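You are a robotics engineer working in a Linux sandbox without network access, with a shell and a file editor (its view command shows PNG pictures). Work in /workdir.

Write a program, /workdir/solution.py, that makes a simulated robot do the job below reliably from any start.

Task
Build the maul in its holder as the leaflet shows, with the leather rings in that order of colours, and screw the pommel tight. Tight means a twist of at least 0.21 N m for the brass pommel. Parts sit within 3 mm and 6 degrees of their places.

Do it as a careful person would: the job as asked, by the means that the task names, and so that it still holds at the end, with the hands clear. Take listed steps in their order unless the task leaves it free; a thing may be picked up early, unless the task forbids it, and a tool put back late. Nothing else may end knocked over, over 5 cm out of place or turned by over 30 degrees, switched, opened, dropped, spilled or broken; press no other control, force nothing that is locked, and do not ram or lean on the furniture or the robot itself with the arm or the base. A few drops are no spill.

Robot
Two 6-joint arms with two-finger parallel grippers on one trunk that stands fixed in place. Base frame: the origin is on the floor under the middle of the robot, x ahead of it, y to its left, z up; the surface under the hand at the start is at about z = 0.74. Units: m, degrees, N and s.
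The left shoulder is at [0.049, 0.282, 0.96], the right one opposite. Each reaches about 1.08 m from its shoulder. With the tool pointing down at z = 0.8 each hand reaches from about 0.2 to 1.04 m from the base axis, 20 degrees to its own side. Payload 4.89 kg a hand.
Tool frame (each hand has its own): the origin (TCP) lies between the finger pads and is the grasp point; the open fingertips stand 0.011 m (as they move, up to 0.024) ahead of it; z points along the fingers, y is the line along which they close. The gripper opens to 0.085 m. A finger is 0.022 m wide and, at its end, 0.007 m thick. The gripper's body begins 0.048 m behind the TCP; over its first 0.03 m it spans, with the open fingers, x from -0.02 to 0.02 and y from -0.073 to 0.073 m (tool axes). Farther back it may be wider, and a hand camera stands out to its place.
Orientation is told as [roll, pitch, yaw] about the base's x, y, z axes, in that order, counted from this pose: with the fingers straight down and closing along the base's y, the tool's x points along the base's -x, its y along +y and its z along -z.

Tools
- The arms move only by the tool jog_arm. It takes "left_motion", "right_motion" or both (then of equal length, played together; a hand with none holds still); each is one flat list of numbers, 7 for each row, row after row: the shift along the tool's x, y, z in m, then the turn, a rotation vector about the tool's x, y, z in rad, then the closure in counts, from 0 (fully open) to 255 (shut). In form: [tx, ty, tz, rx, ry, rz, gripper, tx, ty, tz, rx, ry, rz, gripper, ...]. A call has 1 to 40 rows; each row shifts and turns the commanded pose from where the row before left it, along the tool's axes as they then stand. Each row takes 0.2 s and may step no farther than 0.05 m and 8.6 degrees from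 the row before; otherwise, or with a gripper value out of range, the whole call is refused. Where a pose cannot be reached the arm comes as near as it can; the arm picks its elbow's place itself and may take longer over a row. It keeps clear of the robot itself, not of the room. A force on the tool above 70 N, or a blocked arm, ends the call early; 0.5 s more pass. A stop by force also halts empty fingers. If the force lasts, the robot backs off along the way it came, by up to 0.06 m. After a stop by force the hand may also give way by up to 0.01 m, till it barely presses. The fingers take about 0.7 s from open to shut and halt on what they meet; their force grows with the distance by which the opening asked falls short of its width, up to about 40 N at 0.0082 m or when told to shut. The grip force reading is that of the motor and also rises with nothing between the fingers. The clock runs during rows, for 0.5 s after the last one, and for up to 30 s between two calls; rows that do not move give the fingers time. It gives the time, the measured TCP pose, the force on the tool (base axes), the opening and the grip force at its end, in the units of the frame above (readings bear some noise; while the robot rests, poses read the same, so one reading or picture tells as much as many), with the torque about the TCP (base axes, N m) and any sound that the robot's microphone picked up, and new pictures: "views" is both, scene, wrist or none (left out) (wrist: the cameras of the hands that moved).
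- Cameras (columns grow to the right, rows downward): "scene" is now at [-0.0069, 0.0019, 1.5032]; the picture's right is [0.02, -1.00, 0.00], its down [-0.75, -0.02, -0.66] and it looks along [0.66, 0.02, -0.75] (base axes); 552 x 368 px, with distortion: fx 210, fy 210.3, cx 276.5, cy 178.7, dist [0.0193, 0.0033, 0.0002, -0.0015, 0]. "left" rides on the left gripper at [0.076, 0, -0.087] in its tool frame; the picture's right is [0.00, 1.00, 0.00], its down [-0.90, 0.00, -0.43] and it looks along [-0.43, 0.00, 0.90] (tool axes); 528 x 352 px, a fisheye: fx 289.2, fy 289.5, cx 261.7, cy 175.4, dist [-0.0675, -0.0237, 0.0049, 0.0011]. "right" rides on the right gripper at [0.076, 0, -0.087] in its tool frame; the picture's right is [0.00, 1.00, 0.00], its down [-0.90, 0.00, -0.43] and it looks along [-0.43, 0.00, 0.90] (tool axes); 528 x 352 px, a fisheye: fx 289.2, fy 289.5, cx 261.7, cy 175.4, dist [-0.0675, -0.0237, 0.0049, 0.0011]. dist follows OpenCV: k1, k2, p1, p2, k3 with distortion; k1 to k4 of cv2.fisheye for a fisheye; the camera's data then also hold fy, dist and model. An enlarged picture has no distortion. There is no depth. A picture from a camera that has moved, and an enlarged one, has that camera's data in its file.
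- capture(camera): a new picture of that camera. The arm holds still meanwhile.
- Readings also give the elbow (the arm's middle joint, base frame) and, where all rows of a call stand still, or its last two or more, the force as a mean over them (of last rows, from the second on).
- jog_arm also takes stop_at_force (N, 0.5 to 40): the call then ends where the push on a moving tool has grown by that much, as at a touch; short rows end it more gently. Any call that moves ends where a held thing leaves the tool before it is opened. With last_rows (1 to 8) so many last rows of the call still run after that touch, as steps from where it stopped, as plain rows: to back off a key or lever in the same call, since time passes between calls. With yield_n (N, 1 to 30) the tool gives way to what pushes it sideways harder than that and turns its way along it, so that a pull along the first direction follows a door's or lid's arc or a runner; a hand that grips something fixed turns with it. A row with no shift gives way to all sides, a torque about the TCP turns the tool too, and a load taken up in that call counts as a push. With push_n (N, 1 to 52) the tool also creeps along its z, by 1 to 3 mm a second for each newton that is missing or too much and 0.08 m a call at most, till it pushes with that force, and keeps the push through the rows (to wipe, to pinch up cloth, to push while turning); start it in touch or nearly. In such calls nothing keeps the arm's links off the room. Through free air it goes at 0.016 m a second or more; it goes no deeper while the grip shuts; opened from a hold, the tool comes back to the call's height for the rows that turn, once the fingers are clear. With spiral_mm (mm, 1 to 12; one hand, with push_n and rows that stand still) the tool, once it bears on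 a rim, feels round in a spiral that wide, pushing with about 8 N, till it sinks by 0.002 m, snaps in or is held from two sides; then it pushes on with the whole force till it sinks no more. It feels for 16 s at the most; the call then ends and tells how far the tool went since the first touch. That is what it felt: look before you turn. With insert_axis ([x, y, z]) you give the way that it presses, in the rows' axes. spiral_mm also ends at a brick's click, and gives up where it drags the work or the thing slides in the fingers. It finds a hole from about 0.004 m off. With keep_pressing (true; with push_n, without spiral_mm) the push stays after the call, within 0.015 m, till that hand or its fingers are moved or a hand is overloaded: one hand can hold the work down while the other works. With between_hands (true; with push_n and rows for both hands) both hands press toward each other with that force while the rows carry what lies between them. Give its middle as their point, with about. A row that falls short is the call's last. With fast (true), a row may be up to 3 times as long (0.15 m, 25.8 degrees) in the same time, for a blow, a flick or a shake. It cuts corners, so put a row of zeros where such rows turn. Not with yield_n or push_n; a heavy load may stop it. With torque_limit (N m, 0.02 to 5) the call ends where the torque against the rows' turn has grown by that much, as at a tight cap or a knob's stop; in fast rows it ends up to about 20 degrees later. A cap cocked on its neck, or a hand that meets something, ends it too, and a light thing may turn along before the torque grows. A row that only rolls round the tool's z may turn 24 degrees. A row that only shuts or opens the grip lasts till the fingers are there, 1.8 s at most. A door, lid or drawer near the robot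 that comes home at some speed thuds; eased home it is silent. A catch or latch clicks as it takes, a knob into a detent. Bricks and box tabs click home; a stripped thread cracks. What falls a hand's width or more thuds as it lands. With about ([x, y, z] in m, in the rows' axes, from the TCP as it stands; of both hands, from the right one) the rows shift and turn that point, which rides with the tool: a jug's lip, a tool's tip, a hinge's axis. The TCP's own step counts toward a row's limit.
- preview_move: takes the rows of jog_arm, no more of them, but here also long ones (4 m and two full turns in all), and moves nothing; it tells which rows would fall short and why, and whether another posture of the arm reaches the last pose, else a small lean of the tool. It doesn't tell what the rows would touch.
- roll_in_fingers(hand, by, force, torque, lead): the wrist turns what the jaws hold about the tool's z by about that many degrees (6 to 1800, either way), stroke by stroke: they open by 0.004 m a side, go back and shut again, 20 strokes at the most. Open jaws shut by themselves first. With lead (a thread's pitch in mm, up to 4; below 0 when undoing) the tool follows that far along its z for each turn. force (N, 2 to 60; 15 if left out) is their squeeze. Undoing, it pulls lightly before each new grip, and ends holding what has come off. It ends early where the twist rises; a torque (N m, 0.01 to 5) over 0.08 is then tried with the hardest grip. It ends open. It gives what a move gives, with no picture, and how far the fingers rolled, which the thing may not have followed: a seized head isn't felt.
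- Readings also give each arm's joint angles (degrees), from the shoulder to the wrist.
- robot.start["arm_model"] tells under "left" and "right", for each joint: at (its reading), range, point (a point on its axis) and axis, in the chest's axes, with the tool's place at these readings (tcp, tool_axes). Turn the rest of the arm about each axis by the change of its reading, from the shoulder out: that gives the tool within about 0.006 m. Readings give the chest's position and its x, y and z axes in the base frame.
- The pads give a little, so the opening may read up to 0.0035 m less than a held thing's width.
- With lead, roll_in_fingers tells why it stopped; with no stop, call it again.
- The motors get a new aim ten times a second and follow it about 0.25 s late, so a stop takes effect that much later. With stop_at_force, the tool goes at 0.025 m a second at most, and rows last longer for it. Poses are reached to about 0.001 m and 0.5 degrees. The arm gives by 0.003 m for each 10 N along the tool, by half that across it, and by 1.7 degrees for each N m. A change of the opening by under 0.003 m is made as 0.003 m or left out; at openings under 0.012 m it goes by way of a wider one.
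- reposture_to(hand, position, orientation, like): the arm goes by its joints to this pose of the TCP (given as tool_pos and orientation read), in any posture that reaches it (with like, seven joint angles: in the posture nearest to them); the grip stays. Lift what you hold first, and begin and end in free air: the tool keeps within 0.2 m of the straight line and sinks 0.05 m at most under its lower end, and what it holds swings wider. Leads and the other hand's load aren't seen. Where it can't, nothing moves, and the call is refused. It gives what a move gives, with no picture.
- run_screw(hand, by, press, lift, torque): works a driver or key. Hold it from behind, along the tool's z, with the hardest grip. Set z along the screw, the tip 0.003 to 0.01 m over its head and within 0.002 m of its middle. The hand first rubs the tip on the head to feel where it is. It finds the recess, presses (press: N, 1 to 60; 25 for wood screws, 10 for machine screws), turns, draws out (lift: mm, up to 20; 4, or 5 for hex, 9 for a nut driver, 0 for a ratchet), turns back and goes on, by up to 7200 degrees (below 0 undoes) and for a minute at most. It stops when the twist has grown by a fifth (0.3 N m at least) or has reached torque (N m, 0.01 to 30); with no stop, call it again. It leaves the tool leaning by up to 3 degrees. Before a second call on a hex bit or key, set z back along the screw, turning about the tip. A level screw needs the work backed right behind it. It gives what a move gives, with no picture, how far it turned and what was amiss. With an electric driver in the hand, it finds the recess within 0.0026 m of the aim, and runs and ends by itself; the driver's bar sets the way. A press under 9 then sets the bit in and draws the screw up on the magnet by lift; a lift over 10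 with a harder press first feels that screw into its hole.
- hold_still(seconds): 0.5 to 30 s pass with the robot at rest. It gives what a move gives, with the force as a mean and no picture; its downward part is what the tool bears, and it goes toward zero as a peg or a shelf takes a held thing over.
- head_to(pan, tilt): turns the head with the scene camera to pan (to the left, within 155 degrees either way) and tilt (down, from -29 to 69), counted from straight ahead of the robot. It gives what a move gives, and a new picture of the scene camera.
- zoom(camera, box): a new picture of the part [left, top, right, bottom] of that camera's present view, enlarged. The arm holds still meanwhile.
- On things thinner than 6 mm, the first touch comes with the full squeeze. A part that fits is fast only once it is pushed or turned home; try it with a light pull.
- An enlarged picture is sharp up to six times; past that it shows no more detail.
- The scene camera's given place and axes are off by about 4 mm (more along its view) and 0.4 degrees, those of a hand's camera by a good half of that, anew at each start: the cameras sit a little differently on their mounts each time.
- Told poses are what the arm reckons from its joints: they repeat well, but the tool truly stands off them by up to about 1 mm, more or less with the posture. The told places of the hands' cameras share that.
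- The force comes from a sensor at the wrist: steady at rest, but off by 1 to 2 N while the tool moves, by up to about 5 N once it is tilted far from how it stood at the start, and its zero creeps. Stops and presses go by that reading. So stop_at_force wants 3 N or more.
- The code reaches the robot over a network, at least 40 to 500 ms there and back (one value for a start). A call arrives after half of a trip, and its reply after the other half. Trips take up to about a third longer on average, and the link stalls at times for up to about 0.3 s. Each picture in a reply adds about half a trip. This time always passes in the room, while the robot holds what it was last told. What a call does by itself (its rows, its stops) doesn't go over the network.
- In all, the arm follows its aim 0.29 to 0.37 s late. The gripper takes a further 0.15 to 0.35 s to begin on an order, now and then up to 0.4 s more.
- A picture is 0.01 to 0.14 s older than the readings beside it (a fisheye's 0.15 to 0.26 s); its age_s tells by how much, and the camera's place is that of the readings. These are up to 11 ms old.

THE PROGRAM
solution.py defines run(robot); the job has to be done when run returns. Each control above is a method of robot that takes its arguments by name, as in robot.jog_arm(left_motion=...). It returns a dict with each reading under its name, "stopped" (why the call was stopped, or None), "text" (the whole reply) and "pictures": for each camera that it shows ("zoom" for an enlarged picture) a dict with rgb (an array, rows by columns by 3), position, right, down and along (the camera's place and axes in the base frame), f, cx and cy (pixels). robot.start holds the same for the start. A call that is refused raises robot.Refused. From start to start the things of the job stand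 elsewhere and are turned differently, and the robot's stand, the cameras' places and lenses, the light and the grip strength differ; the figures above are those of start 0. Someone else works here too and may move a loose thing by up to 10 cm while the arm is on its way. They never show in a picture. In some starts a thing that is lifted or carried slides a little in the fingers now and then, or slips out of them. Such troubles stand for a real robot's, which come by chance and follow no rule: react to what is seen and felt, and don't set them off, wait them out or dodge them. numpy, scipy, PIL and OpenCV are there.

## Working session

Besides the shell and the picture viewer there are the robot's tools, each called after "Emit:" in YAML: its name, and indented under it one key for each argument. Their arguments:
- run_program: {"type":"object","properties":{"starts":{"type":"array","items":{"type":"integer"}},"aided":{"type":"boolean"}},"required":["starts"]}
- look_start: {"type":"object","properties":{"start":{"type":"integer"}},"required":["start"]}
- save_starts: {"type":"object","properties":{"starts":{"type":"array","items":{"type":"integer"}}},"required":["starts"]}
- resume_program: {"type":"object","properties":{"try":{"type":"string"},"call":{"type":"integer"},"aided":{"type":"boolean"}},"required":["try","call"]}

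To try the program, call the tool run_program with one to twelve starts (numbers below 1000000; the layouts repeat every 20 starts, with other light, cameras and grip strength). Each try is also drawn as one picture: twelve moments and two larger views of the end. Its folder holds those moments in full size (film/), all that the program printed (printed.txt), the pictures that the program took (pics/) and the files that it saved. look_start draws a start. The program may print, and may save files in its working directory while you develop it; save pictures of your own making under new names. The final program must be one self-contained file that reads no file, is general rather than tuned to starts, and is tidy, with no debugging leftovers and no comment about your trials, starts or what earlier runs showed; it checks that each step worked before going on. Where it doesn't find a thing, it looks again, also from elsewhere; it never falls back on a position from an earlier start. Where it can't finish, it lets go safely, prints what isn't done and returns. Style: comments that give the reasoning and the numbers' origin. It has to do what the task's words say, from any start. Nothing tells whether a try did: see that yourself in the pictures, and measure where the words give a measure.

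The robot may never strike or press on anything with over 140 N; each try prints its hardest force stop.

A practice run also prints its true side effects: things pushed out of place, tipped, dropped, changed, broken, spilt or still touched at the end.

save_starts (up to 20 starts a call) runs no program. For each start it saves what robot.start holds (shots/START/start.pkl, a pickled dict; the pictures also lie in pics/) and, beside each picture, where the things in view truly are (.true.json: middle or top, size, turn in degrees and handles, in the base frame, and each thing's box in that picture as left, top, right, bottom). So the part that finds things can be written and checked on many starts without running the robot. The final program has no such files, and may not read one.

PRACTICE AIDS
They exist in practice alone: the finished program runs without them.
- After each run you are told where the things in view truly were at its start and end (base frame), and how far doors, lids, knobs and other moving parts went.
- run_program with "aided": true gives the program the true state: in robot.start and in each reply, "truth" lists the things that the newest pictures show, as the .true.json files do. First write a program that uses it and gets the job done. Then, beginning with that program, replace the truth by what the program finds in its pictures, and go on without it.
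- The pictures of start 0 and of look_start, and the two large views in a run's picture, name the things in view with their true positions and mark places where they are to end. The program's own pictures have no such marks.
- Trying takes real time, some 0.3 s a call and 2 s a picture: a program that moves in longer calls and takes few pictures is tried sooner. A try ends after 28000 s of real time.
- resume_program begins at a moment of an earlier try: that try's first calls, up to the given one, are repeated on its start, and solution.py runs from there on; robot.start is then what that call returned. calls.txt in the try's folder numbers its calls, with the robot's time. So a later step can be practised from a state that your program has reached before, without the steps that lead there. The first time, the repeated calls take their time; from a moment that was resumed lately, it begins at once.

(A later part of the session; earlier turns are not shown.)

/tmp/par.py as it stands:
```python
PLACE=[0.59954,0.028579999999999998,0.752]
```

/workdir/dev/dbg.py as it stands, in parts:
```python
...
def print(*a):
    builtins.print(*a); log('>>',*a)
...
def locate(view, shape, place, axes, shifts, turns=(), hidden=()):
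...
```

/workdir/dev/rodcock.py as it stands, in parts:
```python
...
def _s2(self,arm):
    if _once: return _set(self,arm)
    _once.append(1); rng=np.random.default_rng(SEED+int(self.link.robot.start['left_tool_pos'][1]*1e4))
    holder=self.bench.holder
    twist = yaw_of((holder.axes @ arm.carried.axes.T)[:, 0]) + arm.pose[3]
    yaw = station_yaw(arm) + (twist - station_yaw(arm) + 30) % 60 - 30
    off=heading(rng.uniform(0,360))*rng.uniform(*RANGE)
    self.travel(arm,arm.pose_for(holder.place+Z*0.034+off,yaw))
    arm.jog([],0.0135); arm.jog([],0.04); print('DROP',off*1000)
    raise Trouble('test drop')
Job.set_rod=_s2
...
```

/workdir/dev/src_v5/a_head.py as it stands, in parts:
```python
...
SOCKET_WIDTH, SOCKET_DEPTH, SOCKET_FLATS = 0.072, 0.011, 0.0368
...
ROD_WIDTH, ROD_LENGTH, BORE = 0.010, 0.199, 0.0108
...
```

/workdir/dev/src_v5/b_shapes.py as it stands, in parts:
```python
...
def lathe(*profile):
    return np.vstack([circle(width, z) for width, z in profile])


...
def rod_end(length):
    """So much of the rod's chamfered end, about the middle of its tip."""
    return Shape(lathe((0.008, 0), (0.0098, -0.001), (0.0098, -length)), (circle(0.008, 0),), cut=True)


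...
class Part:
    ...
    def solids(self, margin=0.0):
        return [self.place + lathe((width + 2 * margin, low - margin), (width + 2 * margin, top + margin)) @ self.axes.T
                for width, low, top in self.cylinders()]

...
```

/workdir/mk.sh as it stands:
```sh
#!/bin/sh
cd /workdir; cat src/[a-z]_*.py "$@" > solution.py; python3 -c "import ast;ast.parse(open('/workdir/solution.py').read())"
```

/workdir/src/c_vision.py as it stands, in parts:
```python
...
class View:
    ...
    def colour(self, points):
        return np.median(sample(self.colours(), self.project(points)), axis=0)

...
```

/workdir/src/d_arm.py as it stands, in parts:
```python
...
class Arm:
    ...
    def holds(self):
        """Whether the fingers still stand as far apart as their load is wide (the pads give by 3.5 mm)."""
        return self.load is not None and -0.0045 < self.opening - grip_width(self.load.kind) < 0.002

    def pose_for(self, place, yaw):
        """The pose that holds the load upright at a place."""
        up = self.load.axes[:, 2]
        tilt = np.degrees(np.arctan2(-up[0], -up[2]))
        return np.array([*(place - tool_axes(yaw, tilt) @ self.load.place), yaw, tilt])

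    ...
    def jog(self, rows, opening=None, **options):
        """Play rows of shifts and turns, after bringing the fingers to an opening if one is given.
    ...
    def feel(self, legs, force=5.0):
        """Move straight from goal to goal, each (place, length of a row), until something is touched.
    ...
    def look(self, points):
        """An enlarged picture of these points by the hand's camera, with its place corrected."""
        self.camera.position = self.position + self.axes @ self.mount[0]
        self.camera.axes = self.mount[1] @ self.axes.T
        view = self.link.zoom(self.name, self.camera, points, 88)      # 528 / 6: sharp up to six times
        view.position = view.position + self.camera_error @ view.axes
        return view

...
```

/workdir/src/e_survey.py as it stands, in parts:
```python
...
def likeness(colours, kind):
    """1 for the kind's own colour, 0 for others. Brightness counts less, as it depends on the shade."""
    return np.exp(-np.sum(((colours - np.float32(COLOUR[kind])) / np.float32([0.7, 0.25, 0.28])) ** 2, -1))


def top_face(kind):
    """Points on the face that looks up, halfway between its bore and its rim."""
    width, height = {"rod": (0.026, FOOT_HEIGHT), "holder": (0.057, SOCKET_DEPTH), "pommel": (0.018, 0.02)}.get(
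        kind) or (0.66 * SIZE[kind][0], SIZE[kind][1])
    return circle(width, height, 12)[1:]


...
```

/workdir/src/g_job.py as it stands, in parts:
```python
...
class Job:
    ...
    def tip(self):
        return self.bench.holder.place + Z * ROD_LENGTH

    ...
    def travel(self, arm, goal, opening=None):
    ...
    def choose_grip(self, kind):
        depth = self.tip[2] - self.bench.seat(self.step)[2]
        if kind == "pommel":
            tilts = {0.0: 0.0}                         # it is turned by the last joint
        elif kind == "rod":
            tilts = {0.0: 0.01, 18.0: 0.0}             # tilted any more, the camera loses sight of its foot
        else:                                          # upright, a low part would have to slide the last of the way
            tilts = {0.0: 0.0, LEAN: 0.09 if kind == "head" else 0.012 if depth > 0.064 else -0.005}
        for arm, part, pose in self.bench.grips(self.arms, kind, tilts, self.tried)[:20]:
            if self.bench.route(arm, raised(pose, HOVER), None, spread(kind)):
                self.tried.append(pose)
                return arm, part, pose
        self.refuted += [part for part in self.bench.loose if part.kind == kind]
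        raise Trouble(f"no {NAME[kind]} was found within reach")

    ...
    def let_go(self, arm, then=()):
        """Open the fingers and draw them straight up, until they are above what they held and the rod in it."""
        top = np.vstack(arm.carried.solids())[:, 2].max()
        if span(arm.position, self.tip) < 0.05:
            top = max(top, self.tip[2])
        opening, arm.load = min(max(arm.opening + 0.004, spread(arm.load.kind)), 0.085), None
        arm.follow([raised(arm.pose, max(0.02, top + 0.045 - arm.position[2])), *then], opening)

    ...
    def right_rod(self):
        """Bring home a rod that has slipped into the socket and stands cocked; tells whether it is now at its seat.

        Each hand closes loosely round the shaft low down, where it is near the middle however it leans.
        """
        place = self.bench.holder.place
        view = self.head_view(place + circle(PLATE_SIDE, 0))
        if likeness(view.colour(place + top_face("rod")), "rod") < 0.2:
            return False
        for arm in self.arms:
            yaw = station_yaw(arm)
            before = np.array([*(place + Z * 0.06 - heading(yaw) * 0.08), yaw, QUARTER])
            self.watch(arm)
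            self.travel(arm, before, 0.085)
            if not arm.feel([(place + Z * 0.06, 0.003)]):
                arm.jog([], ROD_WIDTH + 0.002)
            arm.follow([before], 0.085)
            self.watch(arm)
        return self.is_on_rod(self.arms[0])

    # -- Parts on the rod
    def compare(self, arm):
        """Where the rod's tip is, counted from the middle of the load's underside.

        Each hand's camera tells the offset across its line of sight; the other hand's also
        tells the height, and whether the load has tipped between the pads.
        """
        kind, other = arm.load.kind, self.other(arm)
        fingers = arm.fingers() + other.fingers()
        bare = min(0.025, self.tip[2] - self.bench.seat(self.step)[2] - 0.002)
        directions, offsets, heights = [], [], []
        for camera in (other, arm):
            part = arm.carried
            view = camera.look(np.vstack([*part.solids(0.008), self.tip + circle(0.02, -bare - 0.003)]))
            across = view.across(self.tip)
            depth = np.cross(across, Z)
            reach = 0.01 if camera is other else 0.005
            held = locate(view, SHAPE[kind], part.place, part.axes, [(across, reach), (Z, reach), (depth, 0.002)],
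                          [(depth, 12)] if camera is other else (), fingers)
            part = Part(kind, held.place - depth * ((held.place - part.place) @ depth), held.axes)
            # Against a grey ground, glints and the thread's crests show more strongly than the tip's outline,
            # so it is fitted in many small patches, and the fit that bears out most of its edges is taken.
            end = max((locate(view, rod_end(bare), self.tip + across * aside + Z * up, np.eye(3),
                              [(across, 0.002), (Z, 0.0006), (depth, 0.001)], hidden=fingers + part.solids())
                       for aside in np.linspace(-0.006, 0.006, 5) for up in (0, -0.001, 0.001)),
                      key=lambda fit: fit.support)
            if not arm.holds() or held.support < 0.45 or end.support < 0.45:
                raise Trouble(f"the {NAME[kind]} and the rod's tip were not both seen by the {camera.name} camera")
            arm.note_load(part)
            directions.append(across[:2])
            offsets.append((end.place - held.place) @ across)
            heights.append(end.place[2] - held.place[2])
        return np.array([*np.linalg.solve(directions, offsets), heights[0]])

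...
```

```bash
cd /workdir && tail -22 runs/051_start3/log.txt | cut -c1-175 | sed "s/{'stop_at_force'/{sf/"; echo; awk '/COLOUR/{f++} f==1' runs/050_start14/log.txt | head -14 | cut -c1-175 | sed "s/{'stop_at_force'/{sf/"
```

```text
#27 111.3 jog_ r [ 520.3 -440.5 1120.4] [0.0, 0.1, 0.1] F [-0.3, 0.7, 0.2] T [-0.09, -0.03, -0.01] w 0.0848 0.2   
   seen red(467,28)0.95 blue(565,-181)0.88 head(654,-98)0.87 brown(476,-74)0.85 ferrule(610,40)0.71
>> BEFORE [([0.606, 0.042, 0.855], 8, [0.752, 0.957])]
>> COLOUR [-0.68  0.21  0.76] 0.92
#31 117.2 jog_ l [515.1 113.3 981.3] [-0.1, -36.0, -44.9] F [0.2, 0.4, 1.6] T [0.06, 0.14, -0.02] w 0.0751 0.0   
#32 119.8 jog_ l [542.6  85.1 812.5] [-0.1, -44.8, -45.0] F [0.0, 0.6, 2.8] T [0.15, 0.24, 0.01] w 0.0853 0.0   
#33 126.2 jog_ l [599.9  28.2 813. ] [-0.1, -44.8, -45.0] F [0.5, 0.5, 2.3] T [0.14, 0.26, -0.02] w 0.0853 0.1 {sf: 5.0}  
#34 128.6 jog_ l [599.9  28.2 813. ] [-0.1, -44.8, -45.0] F [0.55, 0.84, 2.38] T [0.1, 0.24, -0.05] w 0.012 0.4   
#35 131.5 jog_ l [542.7  84.8 811.6] [0.0, -44.9, -45.0] F [0.5, 0.4, 2.5] T [0.18, 0.28, -0.02] w 0.0853 0.0   
#36 134.4 jog_ l [513.6 113.9 980.5] [-0.2, -36.2, -44.9] F [0.8, 0.4, 1.7] T [0.08, 0.22, -0.04] w 0.0751 0.0   
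#37 138.4 jog_ r [514.8 -56.  981.2] [-0.3, -36.1, 45.3] F [-0.6, -0.6, -0.3] T [0.08, -0.12, -0.01] w 0.0749 0.1   
#38 142.1 jog_ r [543.1 -27.8 812.3] [0.1, -44.9, 45.0] F [0.1, -0.9, -0.5] T [0.1, -0.06, 0.06] w 0.0848 0.1   
#39 148.4 jog_ r [600.2  28.9 812.1] [0.1, -44.9, 45.0] F [-0.3, -1.0, -0.8] T [0.12, -0.13, 0.03] w 0.0848 0.0 {sf: 5.0}  
#40 150.6 jog_ r [600.2  28.9 812. ] [0.1, -44.9, 45.0] F [-0.45, -0.91, -0.91] T [0.13, -0.16, 0.01] w 0.0125 0.3   
#41 153.6 jog_ r [543.8 -27.5 812.1] [0.0, -45.1, 45.0] F [0.1, -0.5, -1.2] T [0.12, -0.11, 0.04] w 0.0853 0.0   
#42 156.9 jog_ r [513.9 -56.3 980.6] [-0.1, -36.0, 45.0] F [0.2, -0.2, -0.6] T [0.05, -0.05, 0.01] w 0.0751 0.0   
-- is_on_rod left
   fit013 other sup 0.78 at [600.69  29.51 947.71] d [ 1.15  0.93 -3.29] rot [0. 0. 0.]
>> RIGHTED True
#44 160.1 jog_ l [ 518.9  439.8 1119.3] [0.0, -0.1, 0.2] F [-0.1, -0.4, 0.0] T [0.05, -0.01, 0.01] w 0.0751 0.3   
#45 163.3 jog_ r [ 518.8 -439.8 1119.8] [0.1, -0.4, -0.1] F [-0.1, 0.4, 0.2] T [-0.06, -0.01, -0.03] w 0.0751 0.0   
>> AFTER [([0.6, 0.03, 0.852], 0, [0.752, 0.951])]

>> COLOUR [-1.08  0.27  0.72] 0.47
#49 89.0 jog_ l [514.5 214.1 981.3] [-0.1, -36.1, -44.7] F [-1.3, -0.9, 0.9] T [0.16, -0.12, 0.16] w 0.0751 0.2   
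#50 91.7 jog_ l [543.1 185.7 812.1] [0.1, -44.9, -44.8] F [-1.4, -1.3, 1.4] T [0.25, -0.05, 0.24] w 0.0853 0.0   
#51 98.0 jog_ l [600.4 129.4 812.2] [0.1, -44.9, -44.8] F [-1.4, -1.2, 0.9] T [0.2, -0.09, 0.22] w 0.0853 0.0 {sf: 5.0}  
#52 100.5 jog_ l [600.7 129.5 812.7] [0.1, -45.0, -44.8] F [-0.97, -1.42, 2.34] T [0.25, -0.14, 0.27] w 0.0127 1.0   
#53 103.4 jog_ l [543.6 185.5 812.1] [0.2, -45.1, -45.3] F [-0.9, -2.1, 0.6] T [0.29, -0.06, 0.25] w 0.0853 0.1   
#54 106.1 jog_ l [514.  214.1 981.4] [-0.1, -36.1, -45.0] F [-1.1, -1.3, 0.3] T [0.19, -0.12, 0.16] w 0.0751 0.0   
#55 110.5 jog_ r [514.   43.9 981. ] [0.2, -35.8, 44.8] F [-0.1, 0.9, 1.0] T [-0.17, 0.05, 0.02] w 0.0751 0.1   
#56 113.9 jog_ r [543.   72.5 811.7] [0.1, -44.8, 44.9] F [-1.0, 1.3, 0.7] T [-0.14, -0.04, -0.06] w 0.0853 0.0   
#57 120.2 jog_ r [599.2 129.5 811.8] [0.1, -44.8, 44.9] F [-1.4, 0.9, 0.3] T [-0.09, -0.11, -0.06] w 0.0853 0.0 {sf: 5.0}  
#58 122.7 jog_ r [599.6 129.2 812. ] [0.0, -44.8, 44.9] F [-0.9, 0.53, 0.19] T [-0.01, -0.15, -0.04] w 0.0133 18.3   
#59 125.6 jog_ r [542.9  72.8 812.1] [0.0, -45.0, 44.9] F [-0.1, 0.5, 0.4] T [-0.04, 0.05, 0.07] w 0.0848 0.1   
#60 129.6 jog_ r [514.   44.4 980.7] [-0.1, -36.4, 45.0] F [-0.95, 0.06, -0.24] T [0.01, -0.11, 0.01] w 0.0749 0.1   
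-- is_on_rod left
```

```bash
cd /workdir && python3 - <<'E'
p='src/g_job.py'; s=open(p).read()
a=s.index("            # Against a grey ground, glints"); b=s.index("            if not arm.holds() or held.support < 0.45")
s=s[:a]+"            end = self.find_tip(view, bare, (0, -0.001, 0.001), fingers + part.solids())\n"+s[b:]
s=s.replace('''    # -- Parts on the rod
''','''    # -- Parts on the rod
    def find_tip(self, view, bare, heights, hidden):
        """The rod's tip, with so much of the rod bare, at any of these heights above where it belongs.

        Against a grey ground, glints and the thread's crests show more strongly than its outline, so
        it is fitted in many small patches, and the fit that bears out most of its edges is taken.
        """
        across = view.across(self.tip)
        return max((locate(view, rod_end(bare), self.tip + across * aside + Z * height, np.eye(3),
                           [(across, 0.002), (Z, 0.0006), (np.cross(across, Z), 0.001)], hidden=hidden)
                    for aside in np.linspace(-0.006, 0.006, 5) for height in heights), key=lambda fit: fit.support)

''')
s=s.replace('''        if kind == "rod":
            shape, place = rod_end(0.03), place + Z * ROD_LENGTH
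        elif kind != "pommel":
''','''        if kind == "rod":             # standing on the socket's rim, it would be higher by the socket's depth
            view = arm.look(self.tip + lathe((0.026, -0.03), (0.026, SOCKET_DEPTH + 0.005)))
            end = self.find_tip(view, 0.025, np.arange(-0.001, SOCKET_DEPTH + 0.002, 0.001), hidden)
            rise = end.place[2] - self.tip[2]
            return rise if end.support > 0.55 and rise < reach else None
        if kind != "pommel":
''')
s=s.replace('''        if likeness(view.colour(place + top_face("rod")), "rod") < 0.2:
''','''        if likeness(view.colour(place + top_face("rod")), "rod") < 0.6:        # a foot on its side looks darker
''')
open(p,'w').write(s)
s=open('dev/rodcock.py').read()
s=s.replace('''    self.travel(arm,arm.pose_for(holder.place+Z*0.034+off,yaw))
    arm.jog([],0.0135); arm.jog([],0.04); print('DROP',off*1000)
''','''    self.travel(arm,arm.pose_for(holder.place+Z*0.034+off,yaw+25)); self.over_seat=True
    arm.feel([(arm.position-Z*0.026,0.0015)],4.0); self.let_go(arm); print('RIM',off*1000)
''')
s+='''
_ft=Job.find_tip
def _ft2(self,view,bare,heights,hidden):
    _QUIET[0]=True; f=_ft(self,view,bare,heights,hidden); _QUIET[0]=False
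    print('TIP %.2f'%f.support,(f.place-self.tip)*1000); return f
Job.find_tip=_ft2
'''
open('dev/rodrim.py','w').write(s)
E
echo "SEED=1; RANGE=(0.000,0.003)" > /tmp/par.py; ./mk.sh dev/dbg.py /tmp/par.py dev/rodrim.py
```

```text
(no output)
```

Emit:
run_program:
  starts: [47,5,10]
  aided: true

```text
start 47: the program ran to its end; ended at 71 s after 32 calls; force stops 0; side effects: none; picture: runs/052_start47/film.png
truly, at the start (base frame, m): core rod middle [0.685, -0.199, 0.84], turned 62.0 degrees; maul head middle [0.678, 0.096, 0.771], turned -78.0 degrees; brass ferrule middle [0.753, -0.098, 0.746], turned 3.0 degrees; leather ring middle [0.489, -0.312, 0.745], turned 61.0 degrees; leather ring middle [0.765, 0.056, 0.745], turned 89.0 degrees; leather ring middle [0.424, -0.135, 0.745], turned -69.0 degrees; leather ring middle [0.571, 0.03, 0.745], turned 178.0 degrees; leather ring middle [0.563, -0.366, 0.745], turned -159.0 degrees; leather ring middle [0.579, -0.174, 0.745], turned -97.0 degrees; leather ring middle [0.531, -0.105, 0.745], turned 69.0 degrees; leather ring middle [0.742, -0.265, 0.745], turned 144.0 degrees; leather ring middle [0.59, 0.103, 0.745], turned -149.0 degrees; brass pommel middle [0.502, -0.181, 0.752], turned 113.0 degrees; pony jaw middle [0.558, -0.489, 0.831], turned -90.0 degrees; pony jaw middle [0.48, -0.489, 0.831], turned -90.0 degrees; spacer block middle [0.402, -0.495, 0.793], turned -90.0 degrees
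truly, at the end (base frame, m): core rod middle [0.651, -0.07, 0.863], turned 114.0 degrees; maul head middle [0.678, 0.096, 0.771], turned -78.0 degrees; brass ferrule middle [0.753, -0.098, 0.746], turned 3.0 degrees; leather ring middle [0.489, -0.312, 0.745], turned 61.0 degrees; leather ring middle [0.765, 0.056, 0.745], turned 89.0 degrees; leather ring middle [0.424, -0.135, 0.745], turned -69.0 degrees; leather ring middle [0.571, 0.03, 0.745], turned 178.0 degrees; leather ring middle [0.563, -0.366, 0.745], turned -159.0 degrees; leather ring middle [0.579, -0.174, 0.745], turned -97.0 degrees; leather ring middle [0.531, -0.105, 0.745], turned 69.0 degrees; leather ring middle [0.742, -0.265, 0.745], turned 144.0 degrees; leather ring middle [0.59, 0.103, 0.745], turned -149.0 degrees; brass pommel middle [0.502, -0.181, 0.752], turned 113.0 degrees; maul leaflet middle [0.928, -0.135, 0.873], turned -90.0 degrees; silver concho middle [0.705, 0.232, 0.762], turned 90.0 degrees; leather rosette middle [0.705, 0.294, 0.759], turned -90.0 degrees
RIM [ 2.07 -0.12  0.  ]
Step 1, rod: test drop.
TIP 0.86 [ 0.92 -0.76  2.15]
stopped as planned

start 5: the program ran to its end; ended at 92 s after 39 calls; force stops 0; side effects: none; picture: runs/052_start5/film.png
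truly, at the start (base frame, m): core rod middle [0.457, -0.082, 0.84], turned -151.0 degrees; maul head middle [0.365, 0.201, 0.771], turned 30.0 degrees; brass ferrule middle [0.721, -0.164, 0.746], turned -128.0 degrees; leather ring middle [0.722, 0.037, 0.745], turned -18.0 degrees; leather ring middle [0.694, 0.103, 0.745], turned 121.0 degrees; leather ring middle [0.439, 0.012, 0.745], turned 11.0 degrees; leather ring middle [0.582, 0.273, 0.745], turned 13.0 degrees; leather ring middle [0.721, -0.247, 0.745], turned -119.0 degrees; leather ring middle [0.616, 0.146, 0.745], turned 160.0 degrees; leather ring middle [0.491, -0.161, 0.745], turned -69.0 degrees; leather ring middle [0.626, -0.216, 0.745], turned 61.0 degrees; leather ring middle [0.554, -0.113, 0.745], turned -15.0 degrees; brass pommel middle [0.494, 0.004, 0.752], turned 11.0 degrees; pony jaw middle [0.508, -0.389, 0.831], turned -90.0 degrees; pony jaw middle [0.43, -0.389, 0.831], turned -90.0 degrees; jaw rack middle [0.43, -0.395, 0.752], turned -90.0 degrees
truly, at the end (base frame, m): core rod middle [0.599, 0.029, 0.862], turned -125.0 degrees; maul head middle [0.365, 0.201, 0.771], turned 30.0 degrees; brass ferrule middle [0.721, -0.164, 0.746], turned -128.0 degrees; leather ring middle [0.722, 0.037, 0.745], turned -18.0 degrees; leather ring middle [0.694, 0.103, 0.745], turned 121.0 degrees; leather ring middle [0.439, 0.012, 0.745], turned 11.0 degrees; leather ring middle [0.582, 0.273, 0.745], turned 13.0 degrees; leather ring middle [0.721, -0.247, 0.745], turned -119.0 degrees; leather ring middle [0.616, 0.146, 0.745], turned 160.0 degrees; leather ring middle [0.491, -0.161, 0.745], turned -69.0 degrees; leather ring middle [0.626, -0.216, 0.745], turned 61.0 degrees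; leather ring middle [0.554, -0.113, 0.745], turned -15.0 degrees; brass pommel middle [0.494, 0.004, 0.752], turned 11.0 degrees; maul leaflet middle [0.873, 0.017, 0.873], turned -92.0 degrees; silver concho middle [0.655, 0.332, 0.762], turned 90.0 degrees; leather rosette middle [0.655, 0.394, 0.759], turned -90.0 degrees
RIM [-0.34  2.31  0.  ]
Step 1, rod: test drop.
TIP 0.60 [-5.16 -2.5  -0.13]
stopped as planned

start 10: the program ran to its end; ended at 60 s after 32 calls; force stops 0; side effects: none; picture: runs/052_start10/film.png
truly, at the start (base frame, m): core rod middle [0.697, -0.114, 0.84], turned 105.0 degrees; maul head middle [0.617, 0.295, 0.771], turned -142.0 degrees; brass ferrule middle [0.48, -0.189, 0.746], turned 80.0 degrees; leather ring middle [0.515, -0.034, 0.745], turned -43.0 degrees; leather ring middle [0.554, -0.136, 0.745], turned 65.0 degrees; leather ring middle [0.666, 0.18, 0.745], turned -125.0 degrees; leather ring middle [0.556, 0.172, 0.745], turned 8.0 degrees; leather ring middle [0.373, -0.014, 0.745], turned 65.0 degrees; leather ring middle [0.471, 0.233, 0.745], turned -3.0 degrees; leather ring middle [0.385, -0.091, 0.745], turned 170.0 degrees; leather ring middle [0.476, 0.088, 0.745], turned -151.0 degrees; leather ring middle [0.717, 0.043, 0.745], turned -138.0 degrees; brass pommel middle [0.403, -0.148, 0.752], turned 159.0 degrees; pony jaw middle [0.508, -0.339, 0.831], turned -90.0 degrees; pony jaw middle [0.43, -0.339, 0.831], turned -90.0 degrees; jaw rack middle [0.43, -0.345, 0.752], turned -90.0 degrees
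truly, at the end (base frame, m): core rod middle [0.601, 0.081, 0.863], turned 114.0 degrees; maul head middle [0.617, 0.295, 0.771], turned -142.0 degrees; brass ferrule middle [0.48, -0.189, 0.746], turned 80.0 degrees; leather ring middle [0.515, -0.034, 0.745], turned -43.0 degrees; leather ring middle [0.554, -0.136, 0.745], turned 65.0 degrees; leather ring middle [0.666, 0.18, 0.745], turned -125.0 degrees; leather ring middle [0.556, 0.172, 0.745], turned 8.0 degrees; leather ring middle [0.373, -0.014, 0.745], turned 65.0 degrees; leather ring middle [0.471, 0.233, 0.745], turned -3.0 degrees; leather ring middle [0.385, -0.091, 0.745], turned 170.0 degrees; leather ring middle [0.476, 0.088, 0.745], turned -151.0 degrees; leather ring middle [0.717, 0.043, 0.745], turned -138.0 degrees; brass pommel middle [0.403, -0.148, 0.752], turned 159.0 degrees; maul leaflet middle [0.876, 0.033, 0.873], turned -91.0 degrees; silver concho middle [0.655, 0.382, 0.762], turned 90.0 degrees; leather rosette middle [0.655, 0.444, 0.759], turned -90.0 degrees
RIM [0.88 1.3  0.  ]
Step 1, rod: test drop.
TIP 0.87 [1.16 0.17 1.21]
stopped as planned
```

```bash
cd /workdir && echo "SEED=2; P_LIFT=1.0" > /tmp/par.py; ./mk.sh dev/dbg.py /tmp/par.py dev/rodslip.py
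```

```text
(no output)
```

Emit:
run_program:
  starts: [45,9]
  aided: true

```text
start 45: the program ran to its end; ended at 126 s after 62 calls; force stops 0; side effects: none; picture: runs/053_start45/film.png
truly, at the start (base frame, m): core rod middle [0.457, -0.082, 0.84], turned -151.0 degrees; maul head middle [0.365, 0.201, 0.771], turned 30.0 degrees; brass ferrule middle [0.721, -0.164, 0.746], turned -128.0 degrees; leather ring middle [0.722, 0.037, 0.745], turned -18.0 degrees; leather ring middle [0.694, 0.103, 0.745], turned 121.0 degrees; leather ring middle [0.439, 0.012, 0.745], turned 11.0 degrees; leather ring middle [0.582, 0.273, 0.745], turned 13.0 degrees; leather ring middle [0.721, -0.247, 0.745], turned -119.0 degrees; leather ring middle [0.616, 0.146, 0.745], turned 160.0 degrees; leather ring middle [0.491, -0.161, 0.745], turned -69.0 degrees; leather ring middle [0.626, -0.216, 0.745], turned 61.0 degrees; leather ring middle [0.554, -0.113, 0.745], turned -15.0 degrees; brass pommel middle [0.494, 0.004, 0.752], turned 11.0 degrees; silver concho middle [0.655, 0.332, 0.762], turned 90.0 degrees; pony jaw middle [0.508, -0.389, 0.831], turned -90.0 degrees; leather rosette middle [0.655, 0.394, 0.759], turned -90.0 degrees
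truly, at the end (base frame, m): core rod middle [0.6, 0.03, 0.852], turned -90.0 degrees; maul head middle [0.365, 0.201, 0.771], turned 30.0 degrees; brass ferrule middle [0.721, -0.164, 0.746], turned -128.0 degrees; leather ring middle [0.722, 0.037, 0.745], turned -18.0 degrees; leather ring middle [0.694, 0.103, 0.745], turned 121.0 degrees; leather ring middle [0.439, 0.012, 0.745], turned 11.0 degrees; leather ring middle [0.582, 0.273, 0.745], turned 13.0 degrees; leather ring middle [0.721, -0.247, 0.745], turned -119.0 degrees; leather ring middle [0.616, 0.146, 0.745], turned 160.0 degrees; leather ring middle [0.491, -0.161, 0.745], turned -69.0 degrees; leather ring middle [0.626, -0.216, 0.745], turned 61.0 degrees; leather ring middle [0.554, -0.113, 0.745], turned -15.0 degrees; brass pommel middle [0.494, 0.004, 0.752], turned 11.0 degrees; maul leaflet middle [0.873, 0.017, 0.873], turned -92.0 degrees; silver concho middle [0.655, 0.332, 0.762], turned 90.0 degrees; leather rosette middle [0.655, 0.394, 0.759], turned -90.0 degrees
SLIP 1 3 of 3 [ 0.46 -0.08  0.94 45.2  -0.2 ]
TRUE [([0.457, -0.083, 0.84], 1, [0.74, 0.939])] [ 0.46 -0.08  0.94]
Step 1, rod: the rod was not seen to rise with the hand.
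stopped as planned

start 9: the program ran to its end; ended at 86 s after 50 calls; force stops 0; side effects: none; picture: runs/053_start9/film.png
truly, at the start (base frame, m): core rod middle [0.633, -0.146, 0.84], turned 51.0 degrees; maul head middle [0.553, 0.173, 0.771], turned 177.0 degrees; brass ferrule middle [0.557, -0.083, 0.746], turned 44.0 degrees; leather ring middle [0.469, -0.029, 0.745], turned -130.0 degrees; leather ring middle [0.498, 0.241, 0.745], turned -10.0 degrees; leather ring middle [0.507, -0.162, 0.745], turned -148.0 degrees; leather ring middle [0.337, 0.151, 0.745], turned 177.0 degrees; leather ring middle [0.427, 0.035, 0.745], turned -139.0 degrees; leather ring middle [0.665, 0.195, 0.745], turned 11.0 degrees; leather ring middle [0.679, 0.124, 0.745], turned 40.0 degrees; leather ring middle [0.45, 0.146, 0.745], turned -170.0 degrees; leather ring middle [0.377, 0.239, 0.745], turned 120.0 degrees; brass pommel middle [0.34, -0.096, 0.752], turned -72.0 degrees; pony jaw middle [0.508, -0.389, 0.831], turned -90.0 degrees; pony jaw middle [0.43, -0.389, 0.831], turned -90.0 degrees; silver concho middle [0.655, 0.332, 0.762], turned 90.0 degrees
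truly, at the end (base frame, m): core rod middle [0.6, 0.03, 0.852], turned 90.0 degrees; maul head middle [0.553, 0.173, 0.771], turned 177.0 degrees; brass ferrule middle [0.557, -0.083, 0.746], turned 44.0 degrees; leather ring middle [0.469, -0.029, 0.745], turned -130.0 degrees; leather ring middle [0.498, 0.241, 0.745], turned -10.0 degrees; leather ring middle [0.507, -0.162, 0.745], turned -148.0 degrees; leather ring middle [0.337, 0.151, 0.745], turned 177.0 degrees; leather ring middle [0.427, 0.035, 0.745], turned -139.0 degrees; leather ring middle [0.665, 0.195, 0.745], turned 11.0 degrees; leather ring middle [0.679, 0.124, 0.745], turned 40.0 degrees; leather ring middle [0.45, 0.146, 0.745], turned -170.0 degrees; leather ring middle [0.377, 0.239, 0.745], turned 120.0 degrees; brass pommel middle [0.34, -0.096, 0.752], turned -72.0 degrees; maul leaflet middle [0.855, 0.017, 0.873], turned -92.0 degrees; silver concho middle [0.655, 0.332, 0.762], turned 90.0 degrees; leather rosette middle [0.655, 0.394, 0.759], turned -90.0 degrees
SLIP 1 3 of 3 [ 0.63 -0.15  0.94 45.1  -0.1 ]
TRUE [([0.634, -0.145, 0.84], 0, [0.74, 0.939])] [ 0.63 -0.15  0.94]
Step 1, rod: the rod was not seen to rise with the hand.
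stopped as planned
```

```bash
cd /workdir && ls && ls src dev && wc -l src/*.py && ls runs | tail -20 && cat mk.sh
```

```text
dev
mk.sh
pics
runs
shots
solution.py
src
start0
dev:
base.py
cal.pkl
cal1.py
cal2.py
cal3.py
calf.pkl
cock2.py
dbg.py
drop.py
e1.py
e2.py
e3.py
e4.py
e5.py
e6.py
e7.py
e8.py
ed.py
final_035.py
final_039.py
final_042.py
fit0.py
geo.py
k1.py
l1.py
lib0.py
lib1.py
mkdrop.sh
mont.py
p1.py
p2.py
p3.py
peek.py
peek2.py
q1.py
q2.py
q3.py
q4.py
r1.py
r2.py
r3.py
r4.py
r5.py
r6.py
refit.py
rodcock.py
rodrim.py
rodslip.py
s1.py
s2.py
s3.py
s4.py
s5.py
s6.py
s7.py
slides.py
src_v1
src_v2
src_v3
src_v4
src_v5
topple.py
tw_head.py

src:
a_head.py
b_shapes.py
c_vision.py
d_arm.py
e_survey.py
f_plan.py
g_job.py
   88 src/a_head.py
  127 src/b_shapes.py
  181 src/c_vision.py
  274 src/d_arm.py
  156 src/e_survey.py
  163 src/f_plan.py
  557 src/g_job.py
 1546 total
045_start45
046_start47
047_start47
048_start47
049_start12
049_start17
049_start21
049_start3
049_start45
049_start8
050_start11
050_start14
050_start3
050_start6
051_start3
052_start10
052_start47
052_start5
053_start45
053_start9
#!/bin/sh
cd /workdir; cat src/[a-z]_*.py "$@" > solution.py; python3 -c "import ast;ast.parse(open('/workdir/solution.py').read())"
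```

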